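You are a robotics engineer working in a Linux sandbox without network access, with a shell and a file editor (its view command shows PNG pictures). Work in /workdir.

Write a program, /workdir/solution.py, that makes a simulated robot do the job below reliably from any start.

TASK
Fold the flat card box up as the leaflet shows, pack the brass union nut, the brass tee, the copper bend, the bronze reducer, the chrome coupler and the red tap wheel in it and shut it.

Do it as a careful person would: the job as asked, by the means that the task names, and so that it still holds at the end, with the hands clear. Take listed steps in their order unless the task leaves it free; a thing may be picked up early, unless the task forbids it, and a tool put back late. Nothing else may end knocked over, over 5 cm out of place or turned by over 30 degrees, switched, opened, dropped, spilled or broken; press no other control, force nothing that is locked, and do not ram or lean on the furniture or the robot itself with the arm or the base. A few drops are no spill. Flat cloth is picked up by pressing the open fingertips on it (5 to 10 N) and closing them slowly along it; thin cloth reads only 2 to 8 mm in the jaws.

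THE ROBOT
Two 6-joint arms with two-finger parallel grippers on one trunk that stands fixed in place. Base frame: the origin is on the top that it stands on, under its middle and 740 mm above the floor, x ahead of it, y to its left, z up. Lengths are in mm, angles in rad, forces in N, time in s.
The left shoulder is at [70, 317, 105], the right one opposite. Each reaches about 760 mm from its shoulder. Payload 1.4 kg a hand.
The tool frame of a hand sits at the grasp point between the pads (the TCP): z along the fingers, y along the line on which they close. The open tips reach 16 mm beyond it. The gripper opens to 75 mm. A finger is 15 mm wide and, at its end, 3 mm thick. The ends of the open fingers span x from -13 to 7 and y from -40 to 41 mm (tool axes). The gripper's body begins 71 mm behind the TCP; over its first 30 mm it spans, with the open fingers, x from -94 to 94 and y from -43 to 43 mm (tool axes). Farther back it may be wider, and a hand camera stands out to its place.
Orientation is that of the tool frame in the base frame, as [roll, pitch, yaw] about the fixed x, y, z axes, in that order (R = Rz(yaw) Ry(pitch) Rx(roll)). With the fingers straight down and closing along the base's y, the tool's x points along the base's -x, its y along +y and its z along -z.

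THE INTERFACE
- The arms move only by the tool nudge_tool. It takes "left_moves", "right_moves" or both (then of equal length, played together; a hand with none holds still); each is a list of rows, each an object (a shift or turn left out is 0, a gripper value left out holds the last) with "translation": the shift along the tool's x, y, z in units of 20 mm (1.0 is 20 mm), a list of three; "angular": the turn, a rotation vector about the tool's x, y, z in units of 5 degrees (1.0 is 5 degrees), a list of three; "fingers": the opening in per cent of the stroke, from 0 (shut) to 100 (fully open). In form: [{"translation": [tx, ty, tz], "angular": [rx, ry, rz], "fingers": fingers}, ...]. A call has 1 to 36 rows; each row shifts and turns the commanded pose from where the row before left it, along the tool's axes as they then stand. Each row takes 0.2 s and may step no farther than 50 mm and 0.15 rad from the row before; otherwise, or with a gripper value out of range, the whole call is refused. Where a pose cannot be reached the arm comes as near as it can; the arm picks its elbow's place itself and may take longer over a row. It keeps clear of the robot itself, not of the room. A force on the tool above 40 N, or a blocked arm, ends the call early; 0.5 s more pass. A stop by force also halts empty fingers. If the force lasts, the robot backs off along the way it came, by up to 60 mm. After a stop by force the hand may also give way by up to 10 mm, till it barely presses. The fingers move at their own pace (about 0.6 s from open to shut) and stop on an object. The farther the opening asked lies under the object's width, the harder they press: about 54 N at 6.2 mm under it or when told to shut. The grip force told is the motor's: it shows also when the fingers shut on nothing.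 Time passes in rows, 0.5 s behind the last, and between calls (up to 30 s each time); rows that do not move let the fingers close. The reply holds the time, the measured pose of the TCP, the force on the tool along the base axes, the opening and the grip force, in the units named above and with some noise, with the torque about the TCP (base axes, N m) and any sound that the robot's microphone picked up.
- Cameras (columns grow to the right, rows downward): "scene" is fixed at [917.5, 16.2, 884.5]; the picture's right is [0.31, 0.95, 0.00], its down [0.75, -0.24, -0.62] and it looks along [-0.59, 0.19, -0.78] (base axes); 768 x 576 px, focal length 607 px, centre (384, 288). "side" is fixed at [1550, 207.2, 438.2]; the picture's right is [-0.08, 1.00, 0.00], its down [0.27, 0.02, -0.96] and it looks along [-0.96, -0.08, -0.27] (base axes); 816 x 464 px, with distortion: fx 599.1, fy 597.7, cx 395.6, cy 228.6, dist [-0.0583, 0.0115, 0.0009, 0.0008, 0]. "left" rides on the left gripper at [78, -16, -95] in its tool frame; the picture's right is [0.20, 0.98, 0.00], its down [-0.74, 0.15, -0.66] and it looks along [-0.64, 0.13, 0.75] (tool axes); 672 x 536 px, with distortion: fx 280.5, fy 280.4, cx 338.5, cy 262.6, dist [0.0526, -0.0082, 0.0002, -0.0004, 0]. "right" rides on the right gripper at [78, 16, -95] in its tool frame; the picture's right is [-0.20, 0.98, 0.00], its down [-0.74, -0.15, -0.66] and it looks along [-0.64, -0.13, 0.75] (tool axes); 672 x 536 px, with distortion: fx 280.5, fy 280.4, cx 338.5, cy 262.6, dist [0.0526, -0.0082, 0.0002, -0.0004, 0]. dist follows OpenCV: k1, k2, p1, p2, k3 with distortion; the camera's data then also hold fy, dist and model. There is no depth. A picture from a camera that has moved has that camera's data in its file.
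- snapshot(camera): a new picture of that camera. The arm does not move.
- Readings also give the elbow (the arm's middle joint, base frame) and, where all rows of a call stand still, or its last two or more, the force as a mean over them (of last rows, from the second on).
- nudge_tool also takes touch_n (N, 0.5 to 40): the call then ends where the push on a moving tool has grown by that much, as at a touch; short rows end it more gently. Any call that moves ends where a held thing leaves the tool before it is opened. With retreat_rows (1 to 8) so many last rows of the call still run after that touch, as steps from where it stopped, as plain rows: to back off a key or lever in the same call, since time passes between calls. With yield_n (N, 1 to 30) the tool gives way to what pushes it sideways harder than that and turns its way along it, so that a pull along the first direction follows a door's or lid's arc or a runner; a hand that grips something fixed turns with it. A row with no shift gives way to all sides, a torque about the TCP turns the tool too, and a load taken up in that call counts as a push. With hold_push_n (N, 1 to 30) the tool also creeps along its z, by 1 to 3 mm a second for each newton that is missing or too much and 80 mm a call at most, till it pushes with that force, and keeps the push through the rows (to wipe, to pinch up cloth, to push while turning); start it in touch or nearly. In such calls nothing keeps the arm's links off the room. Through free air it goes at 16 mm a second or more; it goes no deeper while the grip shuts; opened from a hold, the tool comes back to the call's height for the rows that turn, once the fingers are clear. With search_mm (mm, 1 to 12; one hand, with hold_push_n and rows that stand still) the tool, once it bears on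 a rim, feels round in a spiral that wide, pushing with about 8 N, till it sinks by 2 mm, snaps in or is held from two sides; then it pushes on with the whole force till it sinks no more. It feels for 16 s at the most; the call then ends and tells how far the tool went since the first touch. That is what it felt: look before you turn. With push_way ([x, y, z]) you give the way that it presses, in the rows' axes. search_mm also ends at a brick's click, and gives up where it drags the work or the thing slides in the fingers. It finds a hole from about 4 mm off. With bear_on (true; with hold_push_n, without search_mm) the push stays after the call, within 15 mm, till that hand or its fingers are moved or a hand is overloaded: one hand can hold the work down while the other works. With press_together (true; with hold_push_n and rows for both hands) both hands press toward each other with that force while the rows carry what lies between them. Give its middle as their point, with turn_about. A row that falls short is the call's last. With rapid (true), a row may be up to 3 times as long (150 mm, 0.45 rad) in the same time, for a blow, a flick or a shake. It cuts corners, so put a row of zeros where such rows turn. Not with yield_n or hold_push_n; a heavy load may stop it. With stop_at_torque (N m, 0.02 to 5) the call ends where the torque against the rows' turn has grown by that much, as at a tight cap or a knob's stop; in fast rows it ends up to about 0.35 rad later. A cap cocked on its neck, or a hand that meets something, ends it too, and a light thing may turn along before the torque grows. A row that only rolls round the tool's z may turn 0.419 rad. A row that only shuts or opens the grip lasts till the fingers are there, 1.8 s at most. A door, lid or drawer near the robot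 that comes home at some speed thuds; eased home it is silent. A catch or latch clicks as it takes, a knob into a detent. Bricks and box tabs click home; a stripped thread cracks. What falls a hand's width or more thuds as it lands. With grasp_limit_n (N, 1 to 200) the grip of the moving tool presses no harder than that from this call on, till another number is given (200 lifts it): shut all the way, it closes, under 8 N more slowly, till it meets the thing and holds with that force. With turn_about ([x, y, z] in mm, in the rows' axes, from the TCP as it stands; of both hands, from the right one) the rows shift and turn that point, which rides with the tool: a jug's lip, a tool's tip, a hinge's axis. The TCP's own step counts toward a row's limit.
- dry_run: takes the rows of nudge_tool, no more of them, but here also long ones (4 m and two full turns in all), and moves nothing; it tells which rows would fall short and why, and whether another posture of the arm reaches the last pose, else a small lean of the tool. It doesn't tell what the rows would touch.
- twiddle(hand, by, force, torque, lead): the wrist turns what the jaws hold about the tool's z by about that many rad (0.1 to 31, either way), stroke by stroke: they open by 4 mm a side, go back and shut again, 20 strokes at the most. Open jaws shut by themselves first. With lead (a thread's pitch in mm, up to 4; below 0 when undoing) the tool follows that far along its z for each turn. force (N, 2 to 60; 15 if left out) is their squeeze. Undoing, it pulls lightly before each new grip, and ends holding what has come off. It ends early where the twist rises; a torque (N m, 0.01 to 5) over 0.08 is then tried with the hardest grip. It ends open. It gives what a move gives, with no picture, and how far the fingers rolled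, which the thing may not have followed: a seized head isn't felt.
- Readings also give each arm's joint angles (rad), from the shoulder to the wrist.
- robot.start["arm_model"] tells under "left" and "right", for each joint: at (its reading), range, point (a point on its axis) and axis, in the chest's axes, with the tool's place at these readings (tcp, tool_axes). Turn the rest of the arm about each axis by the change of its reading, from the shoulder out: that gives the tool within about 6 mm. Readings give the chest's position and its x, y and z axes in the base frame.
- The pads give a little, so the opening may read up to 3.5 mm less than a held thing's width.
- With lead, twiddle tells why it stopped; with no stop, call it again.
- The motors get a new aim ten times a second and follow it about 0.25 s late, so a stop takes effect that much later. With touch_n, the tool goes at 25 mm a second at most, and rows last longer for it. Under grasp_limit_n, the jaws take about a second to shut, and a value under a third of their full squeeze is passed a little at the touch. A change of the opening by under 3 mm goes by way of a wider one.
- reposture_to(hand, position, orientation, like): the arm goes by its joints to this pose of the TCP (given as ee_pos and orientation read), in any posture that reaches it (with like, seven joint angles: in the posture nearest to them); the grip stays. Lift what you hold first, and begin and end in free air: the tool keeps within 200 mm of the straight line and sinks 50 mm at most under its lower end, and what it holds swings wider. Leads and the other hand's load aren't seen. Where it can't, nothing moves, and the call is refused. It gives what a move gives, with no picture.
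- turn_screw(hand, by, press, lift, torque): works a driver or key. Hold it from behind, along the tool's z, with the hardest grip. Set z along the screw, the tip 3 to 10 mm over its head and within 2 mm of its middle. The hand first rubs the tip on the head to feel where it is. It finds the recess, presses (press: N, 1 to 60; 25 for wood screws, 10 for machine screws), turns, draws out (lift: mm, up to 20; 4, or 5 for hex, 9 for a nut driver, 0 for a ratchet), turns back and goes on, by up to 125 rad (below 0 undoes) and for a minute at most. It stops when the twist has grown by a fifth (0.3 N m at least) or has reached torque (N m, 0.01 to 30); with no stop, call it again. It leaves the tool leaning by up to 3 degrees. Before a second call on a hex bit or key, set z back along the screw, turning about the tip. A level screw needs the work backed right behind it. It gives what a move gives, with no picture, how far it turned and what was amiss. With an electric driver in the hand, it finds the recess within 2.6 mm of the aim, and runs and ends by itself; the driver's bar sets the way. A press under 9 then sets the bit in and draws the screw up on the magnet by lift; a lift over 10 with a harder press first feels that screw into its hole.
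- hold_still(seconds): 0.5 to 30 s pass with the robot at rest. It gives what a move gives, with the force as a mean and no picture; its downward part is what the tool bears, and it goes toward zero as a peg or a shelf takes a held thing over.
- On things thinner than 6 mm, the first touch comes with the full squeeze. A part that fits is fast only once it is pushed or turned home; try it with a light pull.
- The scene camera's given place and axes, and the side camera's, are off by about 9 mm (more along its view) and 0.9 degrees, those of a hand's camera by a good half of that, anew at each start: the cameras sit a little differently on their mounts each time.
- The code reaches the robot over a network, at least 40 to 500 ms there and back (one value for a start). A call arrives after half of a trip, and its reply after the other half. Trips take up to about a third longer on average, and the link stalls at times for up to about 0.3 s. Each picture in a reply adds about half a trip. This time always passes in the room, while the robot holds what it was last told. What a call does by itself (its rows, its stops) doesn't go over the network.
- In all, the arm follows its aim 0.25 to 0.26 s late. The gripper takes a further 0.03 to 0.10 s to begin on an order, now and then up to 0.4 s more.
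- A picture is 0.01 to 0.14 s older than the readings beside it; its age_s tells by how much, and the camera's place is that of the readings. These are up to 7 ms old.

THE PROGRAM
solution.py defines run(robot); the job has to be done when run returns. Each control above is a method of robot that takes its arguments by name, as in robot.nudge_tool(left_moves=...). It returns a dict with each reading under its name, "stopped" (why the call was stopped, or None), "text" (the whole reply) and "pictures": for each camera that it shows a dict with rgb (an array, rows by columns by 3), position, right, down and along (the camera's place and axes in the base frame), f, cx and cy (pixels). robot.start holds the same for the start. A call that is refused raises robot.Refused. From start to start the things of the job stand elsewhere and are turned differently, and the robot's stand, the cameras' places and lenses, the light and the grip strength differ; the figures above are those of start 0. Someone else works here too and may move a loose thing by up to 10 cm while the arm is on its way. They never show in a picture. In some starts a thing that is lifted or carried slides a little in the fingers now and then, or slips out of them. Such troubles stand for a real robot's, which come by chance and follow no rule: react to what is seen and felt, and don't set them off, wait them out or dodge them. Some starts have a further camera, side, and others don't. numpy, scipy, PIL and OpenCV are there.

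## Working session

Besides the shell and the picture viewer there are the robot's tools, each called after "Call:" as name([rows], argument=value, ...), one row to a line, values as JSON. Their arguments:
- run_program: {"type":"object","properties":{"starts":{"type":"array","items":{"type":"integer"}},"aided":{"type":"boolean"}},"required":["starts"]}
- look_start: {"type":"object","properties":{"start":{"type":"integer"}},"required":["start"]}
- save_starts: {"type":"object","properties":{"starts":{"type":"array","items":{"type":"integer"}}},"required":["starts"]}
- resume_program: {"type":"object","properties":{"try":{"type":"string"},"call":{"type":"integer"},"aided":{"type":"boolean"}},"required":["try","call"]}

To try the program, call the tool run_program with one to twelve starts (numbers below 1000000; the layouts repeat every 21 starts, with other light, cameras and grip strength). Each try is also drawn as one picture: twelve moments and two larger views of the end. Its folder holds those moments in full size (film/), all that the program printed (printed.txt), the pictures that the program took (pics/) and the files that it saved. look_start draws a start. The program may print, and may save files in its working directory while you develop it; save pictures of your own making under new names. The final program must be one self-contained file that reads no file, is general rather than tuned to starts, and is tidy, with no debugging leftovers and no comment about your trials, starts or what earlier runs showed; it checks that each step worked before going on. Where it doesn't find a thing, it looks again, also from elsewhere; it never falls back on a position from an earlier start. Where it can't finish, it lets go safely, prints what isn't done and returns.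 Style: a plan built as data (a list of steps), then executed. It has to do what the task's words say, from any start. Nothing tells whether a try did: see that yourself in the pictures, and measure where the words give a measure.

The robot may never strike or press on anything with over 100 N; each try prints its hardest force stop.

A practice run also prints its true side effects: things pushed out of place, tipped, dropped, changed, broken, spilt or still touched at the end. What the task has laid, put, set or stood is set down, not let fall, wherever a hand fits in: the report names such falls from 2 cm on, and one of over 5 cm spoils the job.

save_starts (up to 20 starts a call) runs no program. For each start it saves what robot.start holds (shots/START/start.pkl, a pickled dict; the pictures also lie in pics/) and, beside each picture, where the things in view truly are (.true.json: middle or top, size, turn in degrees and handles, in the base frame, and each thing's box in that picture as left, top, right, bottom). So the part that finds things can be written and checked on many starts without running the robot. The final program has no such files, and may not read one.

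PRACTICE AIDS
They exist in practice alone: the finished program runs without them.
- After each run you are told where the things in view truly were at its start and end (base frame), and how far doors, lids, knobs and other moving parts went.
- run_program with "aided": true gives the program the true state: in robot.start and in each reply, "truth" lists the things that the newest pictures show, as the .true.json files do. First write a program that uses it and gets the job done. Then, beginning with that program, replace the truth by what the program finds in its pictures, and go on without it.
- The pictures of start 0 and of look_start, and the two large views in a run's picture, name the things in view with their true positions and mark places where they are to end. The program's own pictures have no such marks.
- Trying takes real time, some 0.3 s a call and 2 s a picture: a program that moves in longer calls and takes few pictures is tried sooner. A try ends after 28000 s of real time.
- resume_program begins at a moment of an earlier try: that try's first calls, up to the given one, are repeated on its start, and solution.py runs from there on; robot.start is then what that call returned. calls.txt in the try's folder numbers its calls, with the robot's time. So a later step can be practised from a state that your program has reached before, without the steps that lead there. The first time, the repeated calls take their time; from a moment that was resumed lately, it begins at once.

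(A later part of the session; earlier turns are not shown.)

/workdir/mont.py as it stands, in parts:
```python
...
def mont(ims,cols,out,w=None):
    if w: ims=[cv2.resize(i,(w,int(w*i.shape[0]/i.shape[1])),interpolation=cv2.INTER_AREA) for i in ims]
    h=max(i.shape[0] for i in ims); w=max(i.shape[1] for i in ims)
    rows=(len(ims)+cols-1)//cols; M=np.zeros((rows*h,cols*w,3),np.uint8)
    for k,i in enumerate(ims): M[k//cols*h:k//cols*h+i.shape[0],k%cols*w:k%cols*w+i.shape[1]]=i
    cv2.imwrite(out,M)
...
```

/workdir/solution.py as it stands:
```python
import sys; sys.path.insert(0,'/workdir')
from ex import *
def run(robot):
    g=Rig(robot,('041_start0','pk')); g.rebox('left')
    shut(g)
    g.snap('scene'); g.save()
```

```bash
cd /workdir; cat fit0.py; cat fit1.py; cat geo.py; cat boxm.py; cat col.py; cat mont.py; ls runs; ls shots/0 shots/0/pics; ls runs/042_start0
```

```text
from geo import *
from mot import *
from scipy.ndimage import map_coordinates, gaussian_filter
from scipy.optimize import least_squares
log=pickle.load(open('runs/003_start0/log.pkl','rb'))[:28]
B=boxT([254.6,144.3],40.0)
half=np.array([(0,-162),(36,-162),(36,-165),(70,-165),(70,-162),(90.5,-162),(93.5,-121),(93.5,-116),(96.5,-116),(96.5,-69),(98.5,-69),(98.5,-123),(131,-123),(141,-105),(141,-67),(142,-67),(142,67),(141,67),(141,99),(131,117),(99,117),(99,69),(96.5,69),(96.5,115),(92,115),(92,119),(98,121),(109,130),(122,146),(130,161),(130,221),(93.5,235),(93.5,242),(87,242),(77.5,277),(0,277)],float)
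slot=np.array([(36,-64),(36,-60),(71,-60),(71,-64),(36,-64)],float)
segs=[(a,b) for P in (half,slot) for a,b in zip(P[:-1],P[1:])]
pts=[];nrm=[];sid=[]
for k,(a,b) in enumerate(segs):
    L=np.linalg.norm(b-a)
    if L<3.5: continue
    n=max(1,int(L/4)); d=(b-a)/L
    for t in (np.arange(n)+.5)/n:
        for m in (1,-1):
            pts.append([*((a+(b-a)*t)*[m,1]),3]); nrm.append([d[1]*m,-d[0],0]); sid.append(k)
pts=np.array(pts);nrm=np.array(nrm);sid=np.array(sid)
mask={h:cv2.dilate((np.percentile([l['pic']['rgb'][:,:,0] for l in log if l['cam']==h],90,axis=0)<125).astype(np.uint8),np.ones((11,11))) for h in H}
for h in H: mask[h][330:]=1
def search(p,T,P,rng,m):
    G=gaussian_filter(np.log(p['rgb'][:,:,:2].mean(2)+25.),0.7)
    u=project(p,T,P); t=project(p,T,P+np.cross(nrm,[0,0,1.])*.5)-u; n=np.c_[t[:,1],-t[:,0]]; n/=np.linalg.norm(n,axis=1)[:,None]+1e-9
    n*=np.sign(((project(p,T,P+nrm*.5)-u)*n).sum(1))[:,None]
    s=np.arange(-rng-1,rng+1.1,.5); Q=u[:,None]+n[:,None]*s[:,None]
    ok=(Q.min((1,2))>2)&(Q[:,:,0].max(1)<669)&(Q[:,:,1].max(1)<533)
    ok&=map_coordinates(m,[Q[...,1],Q[...,0]],order=0).max(1)==0
    V=np.exp(map_coordinates(G,[Q[...,1],Q[...,0]],order=1)); g=(V[:,:-2]-V[:,2:])/np.median(V,axis=1)[:,None]
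    k=np.clip(g.argmax(1),1,g.shape[1]-2); i=np.arange(len(k)); a,b,c=g[i,k-1],g[i,k],g[i,k+1]
    o=s[1:-1][k]+.5*np.clip(.5*(a-c)/(a-2*b+c-1e-9),-1,1)
    return ok&(b>0.08),u+n*o[:,None],n
def upd(T,x): return T@mk(x[:3],rv(x[3:]/200))
Ts=[inv(B)@campose(l['pic']) for l in log]
off=np.zeros(len(segs))
for it,rng in enumerate([30,20,12,6,4,3,3,3]):
    P=pts+nrm*off[sid][:,None]; E=[]
    for j,l in enumerate(log):
        p=l['pic']; ok,u,n=search(p,Ts[j],P,rng,mask[l['cam']])
        f=lambda x:((project(p,upd(Ts[j],x),P[ok])-u[ok])*n[ok]).sum(1)
        x=least_squares(lambda x:np.r_[f(x),x*.02],np.zeros(6),loss='cauchy',f_scale=max(rng/6,.4)).x
        r=f(x); Ts[j]=upd(Ts[j],x)
        sc=((project(p,Ts[j],P[ok]+nrm[ok])-project(p,Ts[j],P[ok]))*n[ok]).sum(1)
        E+=[np.c_[sid[ok],-r/sc,sc,P[ok]]]
        if it==7:
            d=Ts[j]@inv(inv(B)@campose(p)); Tt=B@d@inv(B)@read(l['r'],l['cam'])
            print(j,l['cam'],ok.sum(),'%.2f'%np.median(abs(r)),Tt[:3,3]-l['r'][l['cam']+'_ee_pos'],np.degrees(lg((B@d@inv(B))[:3,:3])))
    E=np.vstack(E)
    if it>=4:
        for k in range(len(segs)):
            e=E[(E[:,0]==k)&(E[:,2]>.7)]
            if len(e)>5: off[k]+=np.median(e[:,1])
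for k,(a,b) in enumerate(segs): print(a,b,'%.2f'%off[k],(E[:,0]==k).sum())
pickle.dump([B@T for T in Ts],open('v/Ts.pkl','wb'))
s=3;acc=[]
for j,l in enumerate(log):
    p=dict(l['pic']); im=topview(p,Ts[j],np.eye(4),-160,160,-180,290,s).astype(np.float32)
    p['rgb']=1-mask[l['cam']]; w=topview(p,Ts[j],np.eye(4),-160,160,-180,290,s)
    xs,ys=np.meshgrid(np.arange(-160,160,1/s),np.arange(290,-180,-1/s))
    c=(np.stack([xs,ys,0*xs],-1)-Ts[j][:3,3])
    w=w*(c@Ts[j][:3,2]>0)*(200/np.linalg.norm(c,axis=2))**8
    acc=[im*w[...,None],w] if j==0 else [acc[0]+im*w[...,None],acc[1]+w]
im=(acc[0]/(acc[1][...,None]+1e-9)).astype(np.uint8)[:,:,::-1].copy()
for q in pts+nrm*off[sid][:,None]: cv2.circle(im,(int(round((q[0]+160)*s)),int(round((290-q[1])*s))),1,(255,0,0),-1)
cv2.imwrite('v/a.png',im)
from geo import *
from mot import *
from scipy.optimize import least_squares
log=pickle.load(open('runs/003_start0/log.pkl','rb'))[:28]
Ts=pickle.load(open('v/Ts.pkl','rb'))
st=pickle.load(open('/workdir/shots/0/start.pkl','rb'))
K={h:Kin(st['arm_model'][h],np.array(st['chest position'])) for h in H}
np.set_printoptions(precision=2,suppress=True,linewidth=200)
def grav(k,q):
    T,A,P=k.fk(q,True)
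    ms=[(1.4,(P[1]+P[2])/2,1),(1.0,(P[2]+P[3])/2,2),(0.45,(P[3]+P[4])/2,3),(0.4,P[5],4),(0.7,(T@[-40,0,-90,1])[:3],5)]
    return np.array([sum(m*np.cross(c-P[j],[0,0,-9.81e-3])@A[j] for m,c,l in ms if l>=j) for j in range(6)])
for h in H:
    L=[(l,T) for l,T in zip(log,Ts) if l['cam']==h]; k=K[h]
    C=inv(read(L[0][0]['r'],h))@campose(L[0][0]['pic']); print(h,C)
    for mode in (0,1,2):
        def res(x):
            o=[]
            for l,T in L:
                q=joints(l['r'],h); g=grav(k,q)
                qq=q+D(x[:6])+(mode>0)*D(x[12:18])*g+(mode>1)*D(x[18:24])*np.tanh(g/.05)
                M=mk(x[24:27],rv(D(np.r_[x[27:29],0])))@k.fk(qq)@mk(x[6:9],rv(D(x[9:12])))
                G=T@inv(C)
                o.append(np.r_[G[:3,3]-M[:3,3],np.degrees(lg(G[:3,:3]@M[:3,:3].T))*3])
            return np.array(o)
        x=least_squares(lambda x:np.r_[res(x).ravel(),x[:6]*.1,x[6:9]*.1,x[9:12]*1,x[12:24]*.3,x[24:27]*.05,x[27:]*2],np.zeros(29)).x
        print(mode,x[:6],x[6:12],x[12:18],x[18:24],x[24:],res(x).std(0))
    print(np.c_[res(x),[grav(k,joints(l['r'],h)) for l,T in L]])
import numpy as np, cv2, json, pickle
from scipy.spatial.transform import Rotation as Rot
def load_pic(path):
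    p=json.load(open(path[:-4]+'.json')); p['rgb']=cv2.imread(path)[:,:,::-1].copy(); return p
def campose(p):
    R=np.array([p['right'],p['down'],p['along']],float).T
    u,_,v=np.linalg.svd(R); T=np.eye(4); T[:3,:3]=u@v; T[:3,3]=p['position']; return T
def project(p,T,X):
    c=(np.asarray(X,float)-T[:3,3])@T[:3,:3]
    z=np.maximum(c[...,2],1e-3); x=c[...,0]/z; y=c[...,1]/z
    d=p.get('dist')
    if d is not None:
        r2=np.minimum(x*x+y*y,3.5); k=1+d[0]*r2+d[1]*r2*r2+d[4]*r2**3
        x,y=x*k+2*d[2]*x*y+d[3]*(r2+2*x*x), y*k+d[2]*(r2+2*y*y)+2*d[3]*x*y
    return np.stack([p['f']*x+p['cx'],p.get('fy',p['f'])*y+p['cy']],-1)
def boxT(c,yaw):
    T=np.eye(4); T[:3,:3]=Rot.from_euler('z',yaw,degrees=True).as_matrix(); T[:2,3]=c[:2]; return T
def topview(p,T,B,x0,x1,y0,y1,s,z=3):
    xs,ys=np.meshgrid(np.arange(x0,x1,1/s),np.arange(y1,y0,-1/s))
    X=np.stack([xs,ys,np.full_like(xs,z)],-1)@B[:3,:3].T+B[:3,3]
    uv=project(p,T,X).astype(np.float32)
    return cv2.remap(p['rgb'],uv[...,0],uv[...,1],cv2.INTER_CUBIC)
def truth(i):
    T={}
    for c in ['scene','side','left','right']:
        for t in json.load(open(f'/workdir/shots/{i}/pics/000_{c}.true.json'))['things']: T[t['name']]=t
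    return T
from mot2 import *
def both(P): return P+[(-x,y) for x,y in P[::-1]]
def mir(P): return [(-x,y) for x,y in P[::-1]]
SIDE=[(96.5,-66.5),(141.6,-66.5),(141.6,66.5),(96.5,66.5)]
FEAR=[(99.8,-65.8),(99.8,-123.4),(129.5,-123.4),(139.4,-104),(139.4,-65.8)]
BEAR=[(100,65.8),(139.9,65.8),(140,100),(130,118.8),(100,118.8)]
WING=[(91.8,119),(98,121),(109,130),(122,146),(129.5,161),(129.5,221),(93.5,236),(91.8,236)]
# name: parent, hinge point, hinge axis, outline (counter-clockwise)
PAN={'base':(None,None,None,both([(96.5,-69.2),(96.5,68.9)])),
'rs':('base',(96.5,0),(0,-1),SIDE),'ls':('base',(-96.5,0),(0,1),mir(SIDE)),
'rfe':('rs',(0,-65.8),(-1,0),FEAR),'lfe':('ls',(0,-65.8),(-1,0),mir(FEAR)),
'rbe':('rs',(0,65.8),(1,0),BEAR),'lbe':('ls',(0,65.8),(1,0),mir(BEAR)),
'fw':('base',(0,-69.2),(-1,0),both([(97.5,-114.3),(97.5,-69.2)])),
'wt':('fw',(0,-114.3),(-1,0),both([(96.5,-121),(96.5,-114.3)])),
'iw':('wt',(0,-121),(-1,0),both([(36,-162.4),(36,-165.4),(70,-165.4),(70,-162.4),(90.5,-162.4),(93.5,-121)])),
'bw':('base',(0,68.9),(1,0),both([(96.7,68.9),(96.7,113.9)])),
'lid':('bw',(0,113.9),(1,0),both([(91.8,113.9),(91.8,241.9)])),
'rw':('lid',(91.8,0),(0,-1),WING),'lw':('lid',(-91.8,0),(0,1),mir(WING)),
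'lf':('lid',(0,241.9),(1,0),both([(87,241.9),(77.5,280)]))}
def poses(ang):
    T={}
    for k,(p,c,a,_) in PAN.items():
        if p is None: T[k]=np.eye(4); continue
        R=rv(D(ang.get(k,0))*np.array([*a,0.])); c=np.array([*c,1.5]); T[k]=T[p]@mk(c-R@c,R)
    return T
_pts={}
def pts(k,d=3):
    if k not in _pts:
        P=np.array(PAN[k][3],np.float32); lo,hi=P.min(0),P.max(0)
        G=[(x,y) for x in np.arange(lo[0],hi[0],d) for y in np.arange(lo[1],hi[1],d) if cv2.pointPolygonTest(P,(float(x),float(y)),False)>=0]
        for a,b in zip(P,np.roll(P,-1,0)): G+=[a+(b-a)*t for t in np.linspace(0,1,int(np.linalg.norm(b-a)/2)+2)]
        _pts[k]=np.c_[np.array(G),np.full(len(G),1.5)]
    return _pts[k]
def boxcloud(ang,only=None):
    return {k:pts(k)@T[:3,:3].T+T[:3,3] for k,T in poses(ang).items() if only is None or k in only}
from boxm import *
from scipy.spatial import cKDTree as KD
def boxpts(lo,hi,d=6):
    g=np.stack(np.meshgrid(*[np.linspace(a,b,max(2,int((b-a)/d)+1)) for a,b in zip(lo,hi)]),-1).reshape(-1,3)
    return g[((g==np.array(lo))|(g==np.array(hi))).any(1)]
def fingerpts():
    P=[]
    for z in np.arange(0,76,3.):
        x0=np.interp(z,[0,55,72,76],[-9,-60,-95,-95]); t=np.interp(z,[0,40,75],[3.5,14,22])
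        for x in np.linspace(x0,4,max(3,int((4-x0)/4))): P+=[(x,0,-z),(x,t*np.interp(x,[x0,max(x0+1,-25)],[.4,1]),-z)]
    return np.array(P)
FP=fingerpts()
def cyl(a,b,r,n=10):
    a,b=np.array(a,float),np.array(b,float); d=(b-a)/np.linalg.norm(b-a); u=np.cross(d,[.3,.5,.8]); u/=np.linalg.norm(u); v=np.cross(d,u)
    return np.array([a+(b-a)*t+r*(u*np.cos(k)+v*np.sin(k)) for t in np.linspace(0,1,n) for k in np.arange(0,6.28,.4)])
BODY=np.r_[boxpts([-95,-45,-112],[6,45,-76]),cyl([-44,0,-112],[-44,0,-210],32)]
def parts(h,w):
    cy=-16 if h=='left' else 16
    return dict(f1=FP+[0,w/2,0],f2=FP*[1,-1,1]-[0,w/2,0],body=BODY,cam=np.r_[boxpts([64,cy-13,-134],[96,cy+13,-104]),cyl([0,0,-125],[70,cy,-125],5)])
def cloud(arm,q,w):
    T,A,P=arm.true(q); out={k:v@T[:3,:3].T+T[:3,3] for k,v in parts(arm.name,w).items()}
    out['arm']=np.r_[cyl(P[1],P[2],35),cyl(P[2],P[3],35,20),cyl(P[3],P[4],35),cyl(P[4]-30*A[4],P[4]+30*A[4],32)]
    return out
def gap(a,b):
    best=(1e9,)
    for k,v in a.items():
        t=KD(v)
        for l,u in b.items():
            d=t.query(u)[0].min()
            if d<best[0]: best=(round(d),k,l)
    return best
def table_gap(c):
    out=(1e9,)
    for k,v in c.items():
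        t=(v-TAB[:3,3])@TAB[:3,:3]; d=np.where(t[:,1]>0,t[:,2],np.hypot(t[:,1],np.maximum(t[:,2],0))).min()
        if d<out[0]: out=(round(d),k)
    return out
def seg(v,a,b):
    d=b-a; t=np.clip((v-a)@d/(d@d),0,1); return np.linalg.norm(v-a-t[:,None]*d,axis=1).min()
class Fake:
    "kinematic stand-in for the robot: reports clearances"
    class Refused(Exception): pass
def audit(g,paths,grip):
    n=max(len(p) for p in paths.values()); worst=(1e9,); bx=(1e9,); tb={h:(1e9,) for h in paths}; pole=1e9; own=1e9
    for h in grip: g.w[h]=np.mean(grip[h])
    for j in list(range(0,n,3))+[n-1]:
        c={h:cloud(g.arm[h],paths[h][min(j,len(paths[h])-1)][:6] if h in paths else g.arm[h].want,g.w[h]) for h in H}
        worst=min(worst,gap(c['left'],c['right'])+(j,))
        for h in paths:
            own=min(own,min(KD(cyl([60,300 if h=='left' else -300,0],[60,300 if h=='left' else -300,125],40)).query(v)[0].min() for k,v in c[h].items() if k!='arm'))
            P=g.arm[h].true(paths[h][min(j,len(paths[h])-1)][:6])[2]; own=min(own,min(seg(v,P[1],P[2])-35+15 for k,v in c[h].items() if k!='arm'))
            if g.avoid: bx=min(bx,gap({k:v@g.B[:3,:3].T+g.B[:3,3] for k,v in g.avoid.items()},c[h])+(h[0],j))
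            tb[h]=min(tb[h],table_gap(c[h])+(j,)); pole=min(pole,min(np.hypot(v[:,0],v[:,1]).min() for v in c[h].values()))
    print('   rows',n,'hands',worst[:3],'table',[v[:2] for v in tb.values()],'pole %.0f own %.0f'%(pole,own),'box',bx)
class Dry(Rig):
    def __init__(s,B=None):
        st=pickle.load(open('/workdir/shots/0/start.pkl','rb')); s.r=st; s.arm={h:Arm(h,st) for h in H}; dev0(s); s.w=dict(left=75,right=75); s.rows=0; s.avoid=None
        if B is not None: s.B=B
    def play(s,paths,grip={},**kw):
        audit(s,paths,grip); s.rows+=max(len(p) for p in paths.values())
        for h,p in paths.items(): s.arm[h].want=p[-1][:6]; s.arm[h].F=p[-1][6:] if len(p[-1])>6 else np.zeros(3)
    def dj(s,h): pass
    def snap(s,c,show=True): pass
    def mark(s,n): print('MARK',n,s.rows*.2)
    def save(s): pass
    def rebox(s,c='scene'): pass
    def wait(s,t): pass
import cv2, numpy as np, sys, glob
def mont(ims,cols,out,w=None):
    if w: ims=[cv2.resize(i,(w,int(w*i.shape[0]/i.shape[1])),interpolation=cv2.INTER_AREA) for i in ims]
    h=max(i.shape[0] for i in ims); w=max(i.shape[1] for i in ims)
    rows=(len(ims)+cols-1)//cols; M=np.zeros((rows*h,cols*w,3),np.uint8)
    for k,i in enumerate(ims): M[k//cols*h:k//cols*h+i.shape[0],k%cols*w:k%cols*w+i.shape[1]]=i
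    cv2.imwrite(out,M)
if __name__=='__main__':
    cols,w=int(sys.argv[1]),int(sys.argv[2]); ims=[]
    for f in sys.argv[3:]:
        i=cv2.imread(f); cv2.putText(i,f.split('/')[-1][:-4],(5,22),0,0.7,(0,255,255),2); ims.append(i)
    mont(ims,cols,'/workdir/v/a.png',w)
002_start0
003_start0
004_start0
005_start0
006_start0
007_start0
008_start0
009_start0
010_start0
011_start0
012_start0
013_start0
014_start0
015_start0
016_start0
017_start0
018_start0
019_start0
020_start0
021_start0
022_start0
023_start0
024_start0
025_start0
026_start0
027_start0
028_start0
029_start0
030_start0
031_start0
032_start0
033_start0
034_start0
035_start0
036_start0
037_start0
038_start0
039_start0
040_start0
041_start0
042_start0
shots/0:
pics
start.pkl

shots/0/pics:
000_left.json
000_left.png
000_left.true.json
000_right.json
000_right.png
000_right.true.json
000_scene.json
000_scene.png
000_scene.true.json
000_side.json
000_side.png
000_side.true.json
calls.txt
film
film.png
log.pkl
marks.pkl
pics
printed.txt
solution.py
```

View /workdir/start0/pics/000_scene.png

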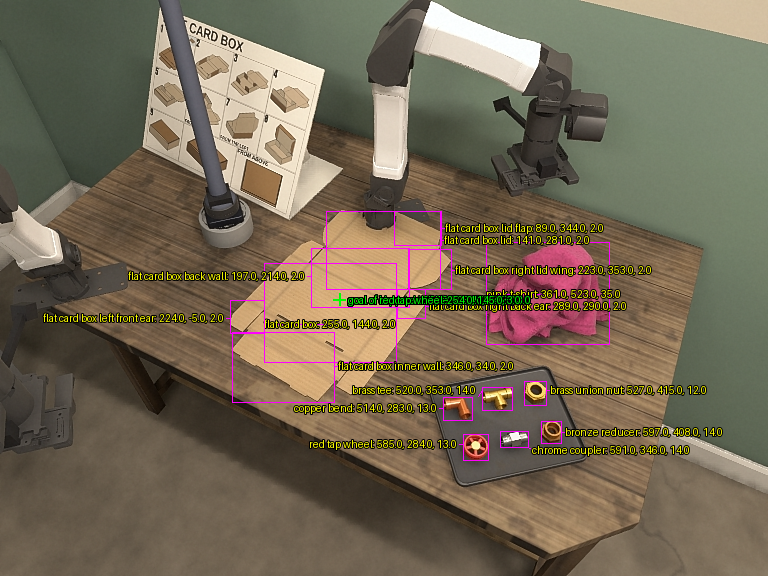

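```bash
cd /workdir; python3 - <<'E'
import cv2,numpy as np
from mont import mont
ims=[]
for i in range(20):
    im=cv2.imread(f'shots/{i}/pics/000_scene.png'); cv2.putText(im,str(i),(10,50),0,1.6,(0,255,255),3); ims.append(im)
mont(ims,5,'v/a.png',390)
E
cat shots/3/pics/000_scene.true.json | head -c 2500; cat runs/034_start0/solution.py; cat runs/040_start0/solution.py;  cat runs/041_start0/solution.py; ls -la runs/*/log.pkl | awk '{print $5,$9}' | tr '\n' ' '; df -h . | tail -1
```

```text
{"time_s": 0.0, "things": [{"name": "flat card box", "centre": [226.0, 109.0, 2.0], "size": [193.0, 138.0, 3.0], "yaw": 52.0, "tilt": 0, "foot_top_z": [0.0, 3.0], "box": [317, 293, 420, 373]}, {"name": "brass union nut", "centre": [406.0, 317.0, 12.0], "size": [36.0, 31.0, 15.0], "yaw": -44.0, "tilt": 0, "foot_top_z": [4.0, 19.0], "box": [453, 388, 470, 406]}, {"name": "flat card box inside", "top": [225.0, 110.0, 3.0], "size": [166.0, 101.0], "yaw": 52.0}, {"name": "brass tee", "centre": [449.0, 272.0, 14.0], "size": [44.0, 31.0, 19.0], "yaw": -44.0, "tilt": 0, "foot_top_z": [4.0, 23.0], "box": [429, 402, 450, 421]}, {"name": "copper bend", "centre": [501.0, 225.0, 13.0], "size": [36.0, 36.0, 19.0], "yaw": -44.0, "tilt": 6, "foot_top_z": [1.0, 26.0], "box": [406, 425, 431, 441]}, {"name": "bronze reducer", "centre": [455.0, 367.0, 14.0], "size": [33.0, 29.0, 20.0], "yaw": -44.0, "tilt": 0, "foot_top_z": [4.0, 24.0], "box": [478, 409, 494, 426]}, {"name": "chrome coupler", "centre": [499.0, 324.0, 14.0], "size": [38.0, 23.0, 20.0], "yaw": -44.0, "tilt": 0, "foot_top_z": [4.0, 24.0], "box": [458, 426, 476, 444]}, {"name": "red tap wheel", "centre": [544.0, 280.0, 13.0], "size": [38.0, 38.0, 17.0], "yaw": -44.0, "tilt": 0, "foot_top_z": [4.0, 21.0], "box": [437, 444, 456, 463]}, {"name":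 "fittings tray", "centre": [477.0, 301.0, 6.0], "size": [210.0, 170.0, 12.0], "yaw": -44.0, "tilt": 0, "foot_top_z": [0.0, 12.0], "box": [393, 383, 516, 484]}, {"name": "flat card box right side", "centre": [300.0, 203.0, 2.0], "moves": "turns", "axis": [0.79, -0.61, 0.0], "pivot": [286.0, 185.0, 2.0], "now": 0.0, "shut_open": [90.0, 0.0], "box": [382, 335, 434, 382]}, {"name": "flat card box right front ear", "centre": [374.0, 145.0, 2.0], "handles": [[389.0, 128.0, 2.0]], "moves": "turns", "axis": [-0.61, -0.79, 0.0], "pivot": [352.0, 163.0, 2.0], "now": -0.0, "shut_open": [90.0, 0.0], "box": [366, 372, 397, 397]}, {"name": "flat card box right back ear", "centre": [228.0, 259.0, 2.0], "handles": [[210.0, 267.0, 2.0]], "moves": "turns", "axis": [0.61, 0.79, 0.0], "pivot": [248.0, 244.0, 2.0], "now": 0.0, "shut_open": [90.0, 0.0], "box": [420, 322, 444, 344]}, {"name": "pink t-shirt", "centre": [326.0, 487.0, 35.0], "corners": [[355.0, 363.0, 4.0], [416.0, 538.0, 6.0], [299.0, 604.0, 7.0], [239.0, 454.0, 10.0]], "top_z": 128.0, "own_corners": [[380.0, 427.0, 2.0], [313.0, 468.0, 1.0], [384.0, 568.0, 1.0], [317.0, 393.0, 3.0]], "lies_open": 0.17, "neck": [298.0, 589.0, 2.0],import sys; sys.path.insert(0,'/workdir')
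from ex import *
def run(robot):
    g=Rig(robot,('019_start0','rs'))
    ears(g); front(g); fork(g,-30); lock(g)
    take(g); g.mark('tk'); lift(g); g.save()
    if g.truth.get('flat card box back wall',{'now':40})['now']<20: return
    wing(g,1); wing(g,-1); flap(g)
    g.snap('scene'); g.save()
import sys; sys.path.insert(0,'/workdir')
from ex import *
from geo import truth
def run(robot):
    g=Rig(robot,('037_start0','lf'))
    g.go(left=mk([60,280,190],hand(-70,30)))
    g.snap('left'); sweep(g,'rw'); sweep(g,'lw'); g.mark('ws')
    g.snap('scene'); g.save()
import sys; sys.path.insert(0,'/workdir')
from ex import *
from geo import truth
def run(robot):
    g=Rig(robot,('040_start0','ws'))
    shift(g,-20,118,-32); park(g); g.rebox('right')
    pack(g,truth(0)); g.rebox('left')
    shut(g)
    g.snap('scene'); g.save()
37068242 runs/003_start0/log.pkl 8107819 runs/004_start0/log.pkl 10044193 runs/005_start0/log.pkl 3267305 runs/006_start0/log.pkl 8713072 runs/007_start0/log.pkl 18158676 runs/008_start0/log.pkl 17071689 runs/009_start0/log.pkl 13553788 runs/010_start0/log.pkl 4602761 runs/011_start0/log.pkl 17667924 runs/012_start0/log.pkl 14400550 runs/013_start0/log.pkl 13311427 runs/014_start0/log.pkl 11133439 runs/015_start0/log.pkl 12222310 runs/016_start0/log.pkl 6534943 runs/017_start0/log.pkl 32211890 runs/018_start0/log.pkl 10048699 runs/019_start0/log.pkl 16827454 runs/020_start0/log.pkl 19005662 runs/021_start0/log.pkl 19004647 runs/022_start0/log.pkl 17913509 runs/023_start0/log.pkl 12220071 runs/024_start0/log.pkl 14398614 runs/025_start0/log.pkl 17665997 runs/026_start0/log.pkl 17665193 runs/027_start0/log.pkl 11129672 runs/028_start0/log.pkl 11134235 runs/029_start0/log.pkl 10044948 runs/030_start0/log.pkl 7866587 runs/031_start0/log.pkl 6777171 runs/032_start0/log.pkl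 27701650 runs/033_start0/log.pkl 63893820 runs/034_start0/log.pkl 4604588 runs/035_start0/log.pkl 7872512 runs/036_start0/log.pkl 13314113 runs/037_start0/log.pkl 25289816 runs/038_start0/log.pkl 32260485 runs/039_start0/log.pkl 8955855 runs/040_start0/log.pkl 55128910 runs/041_start0/log.pkl 15488298 runs/042_start0/log.pkl /dev/vda        252G  2.7G   79G   4% /
```

View /workdir/v/a.png

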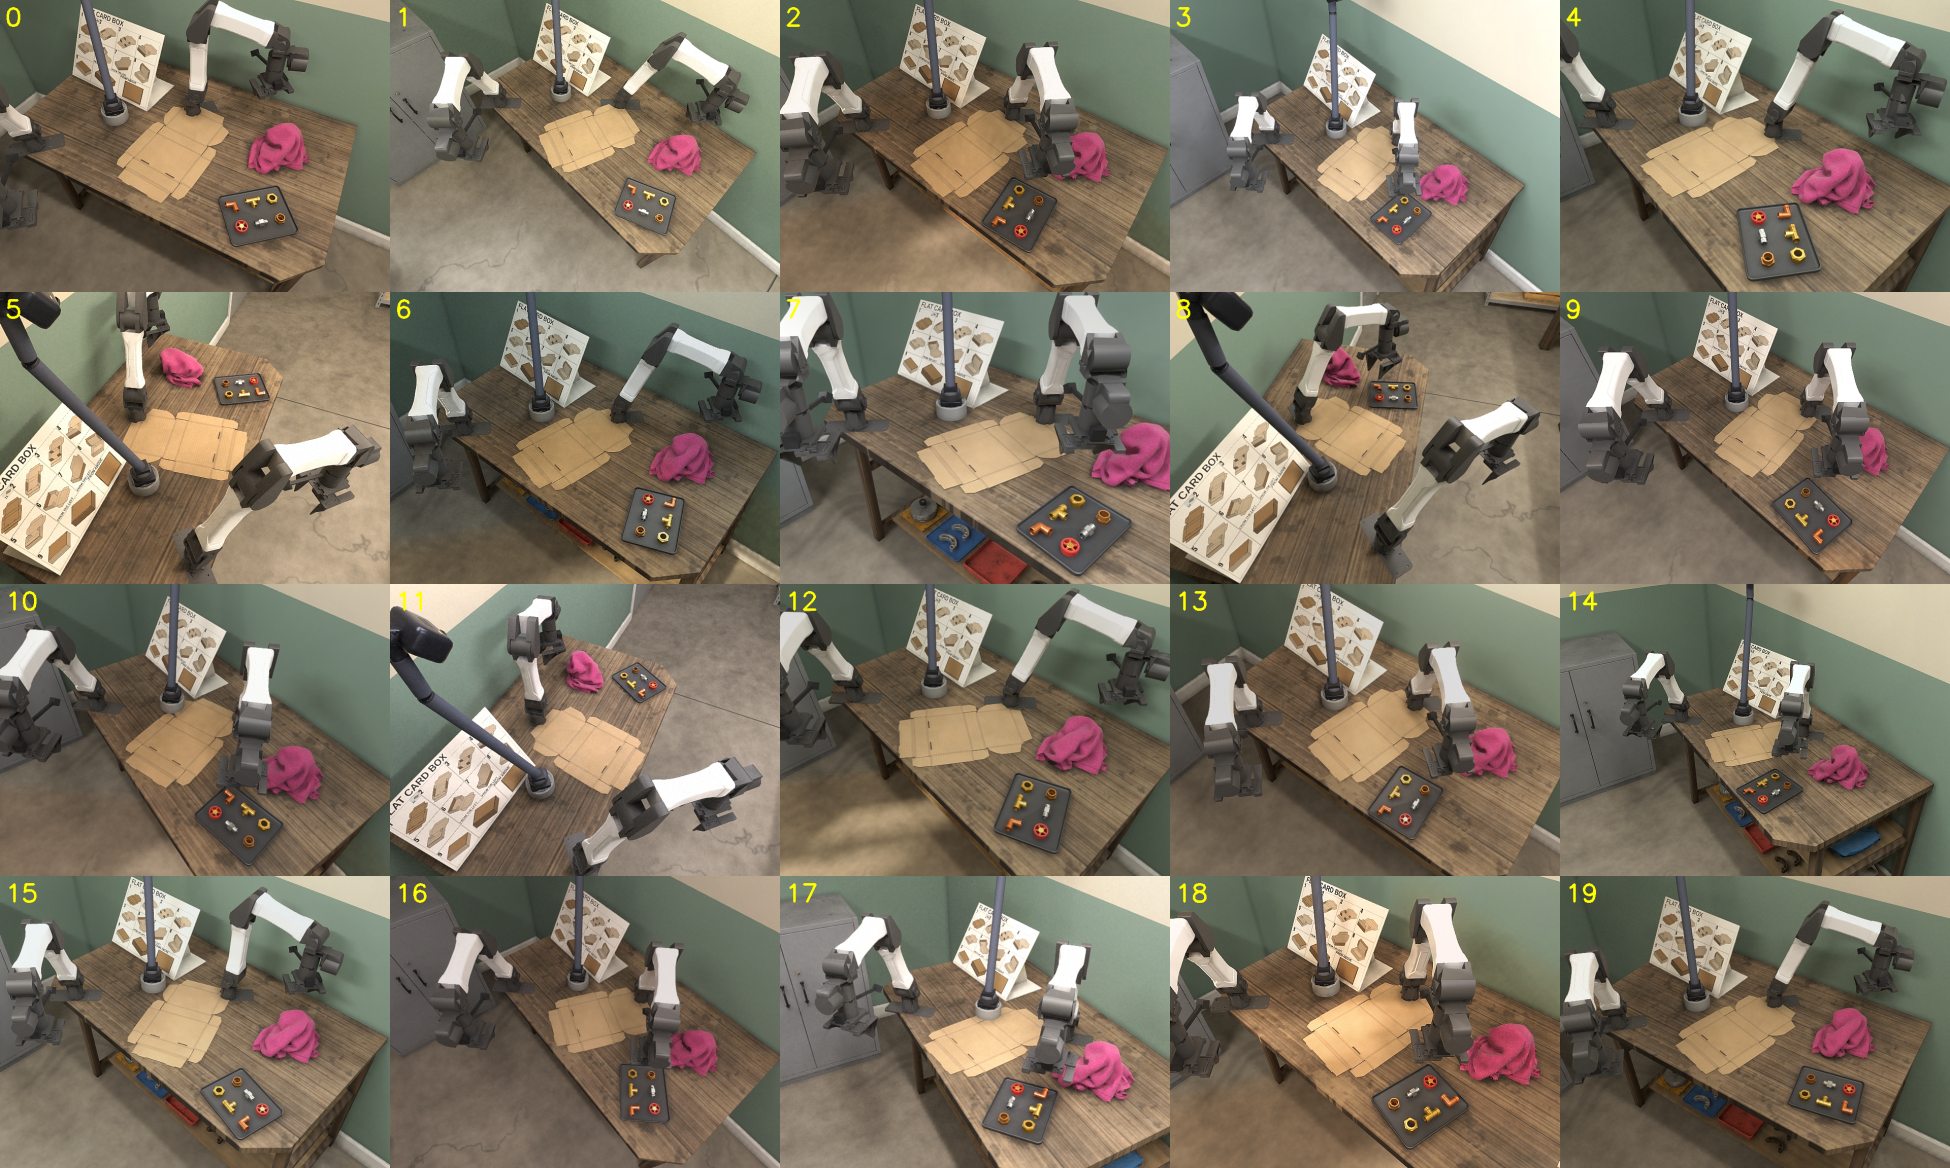

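```bash
cd /workdir; python3 - <<'E'
import cv2,numpy as np,pickle
from mont import mont
L=pickle.load(open('runs/034_start0/log.pkl','rb'))
ims=[]
for i,l in enumerate(L):
    im=l['pic']['rgb'][:,:,::-1].copy(); cv2.putText(im,str(i)+l['cam'][0],(10,50),0,1.6,(0,255,255),3); ims.append(cv2.resize(im,(672,536)))
print(len(ims))
mont(ims[:56],8,'v/a.png',245)
E
```

```text
58
```

View /workdir/v/a.png

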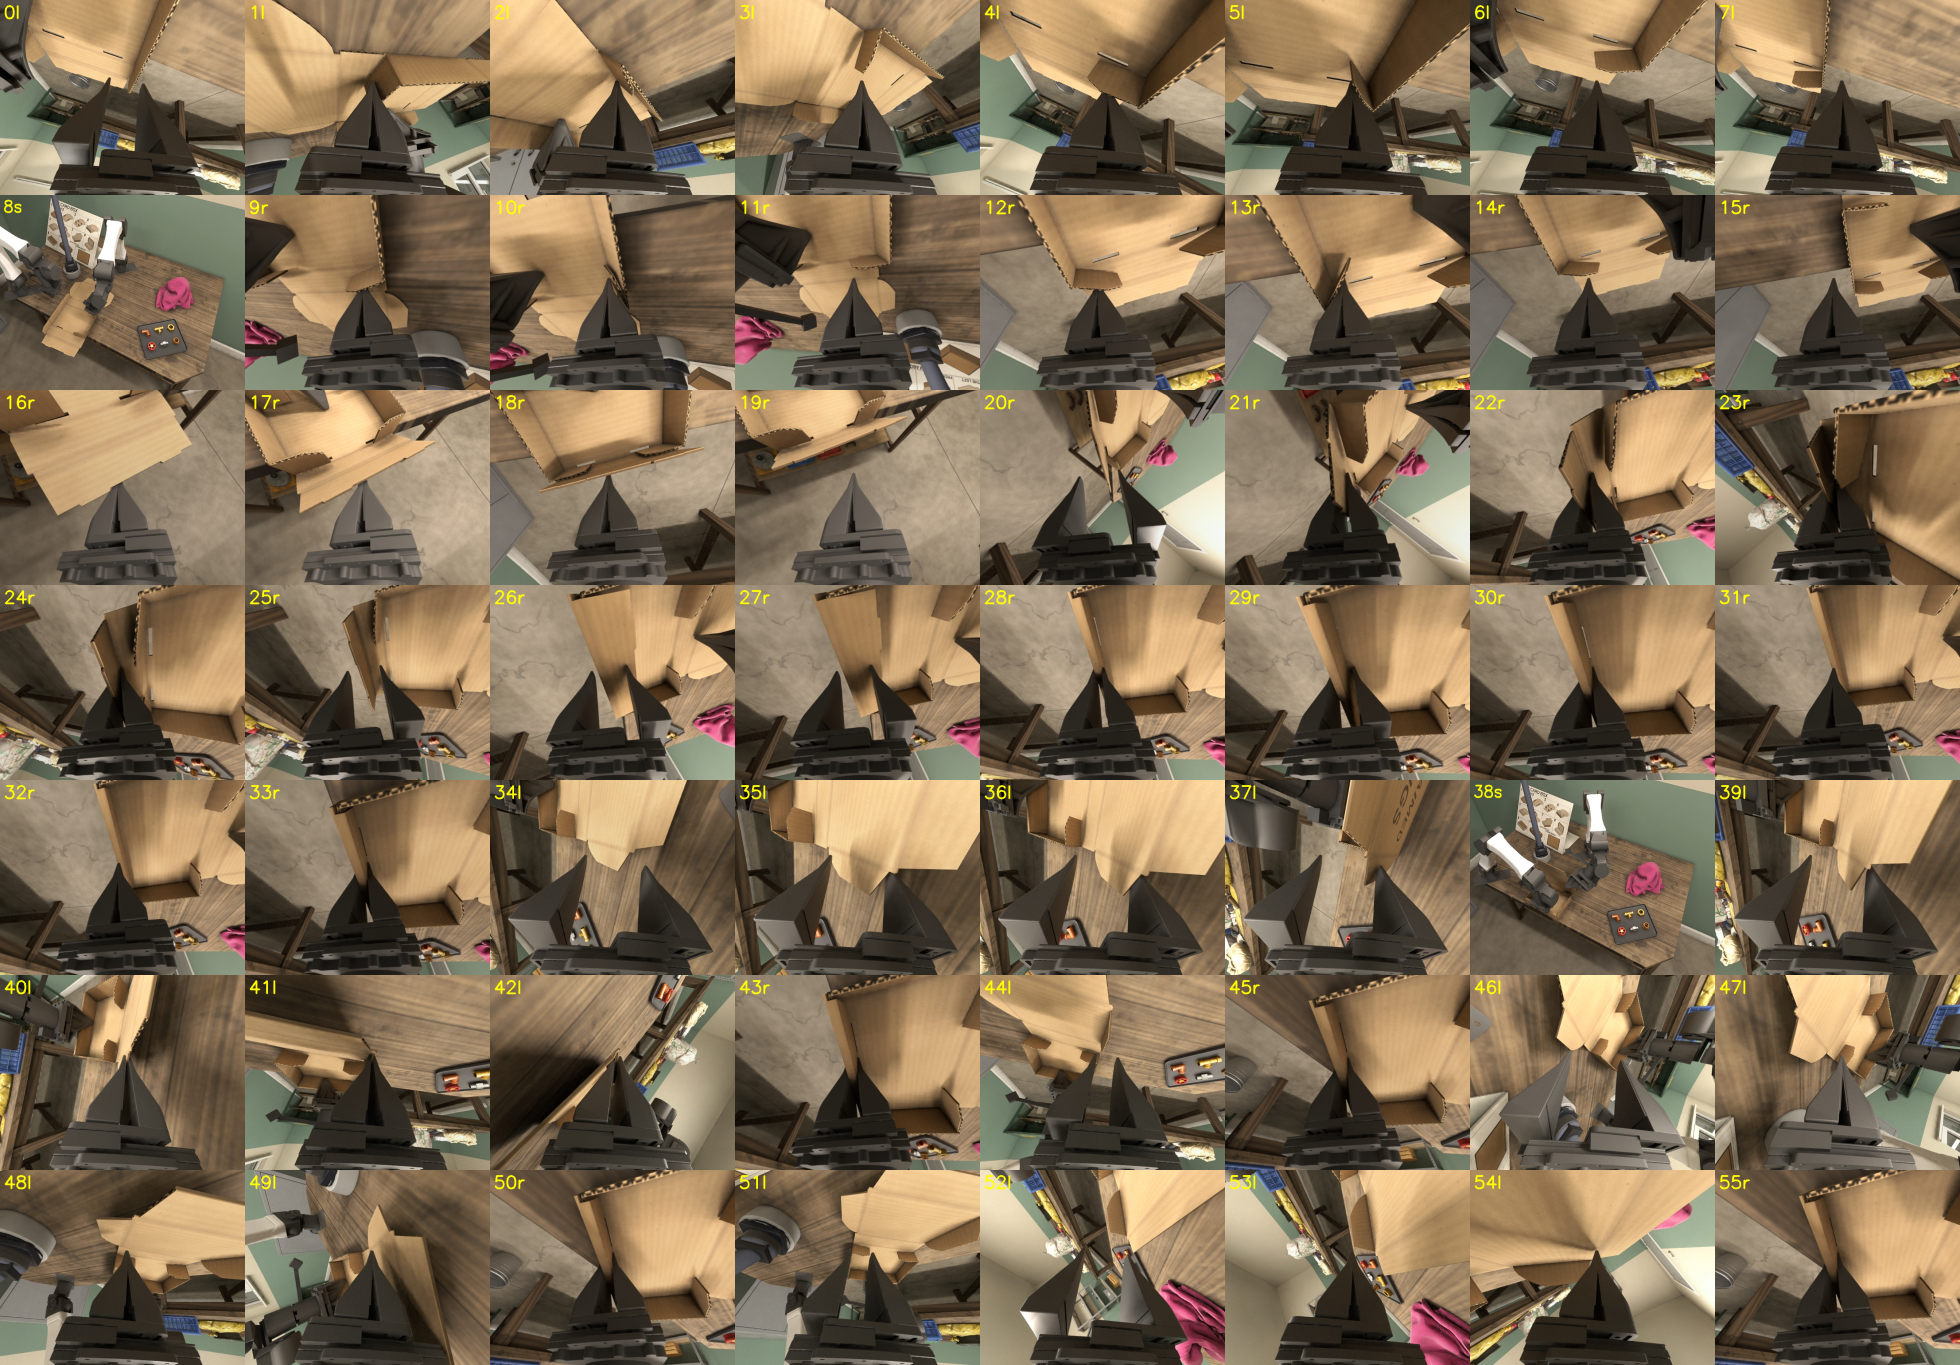

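```bash
cd /workdir; python3 - <<'E'
import cv2,numpy as np,pickle
from mont import mont
L=pickle.load(open('runs/041_start0/log.pkl','rb'))
ims=[]
for i,l in enumerate(L):
    im=l['pic']['rgb'][:,:,::-1].copy(); cv2.putText(im,str(i)+l['cam'][0],(10,50),0,1.6,(0,255,255),3); ims.append(cv2.resize(im,(672,536)))
print(len(ims))
mont([ims[i] for i in (1,2,3,4,5,8,11,12,14,17,18,19)],4,'v/a.png',490)
E
```

```text
50
```

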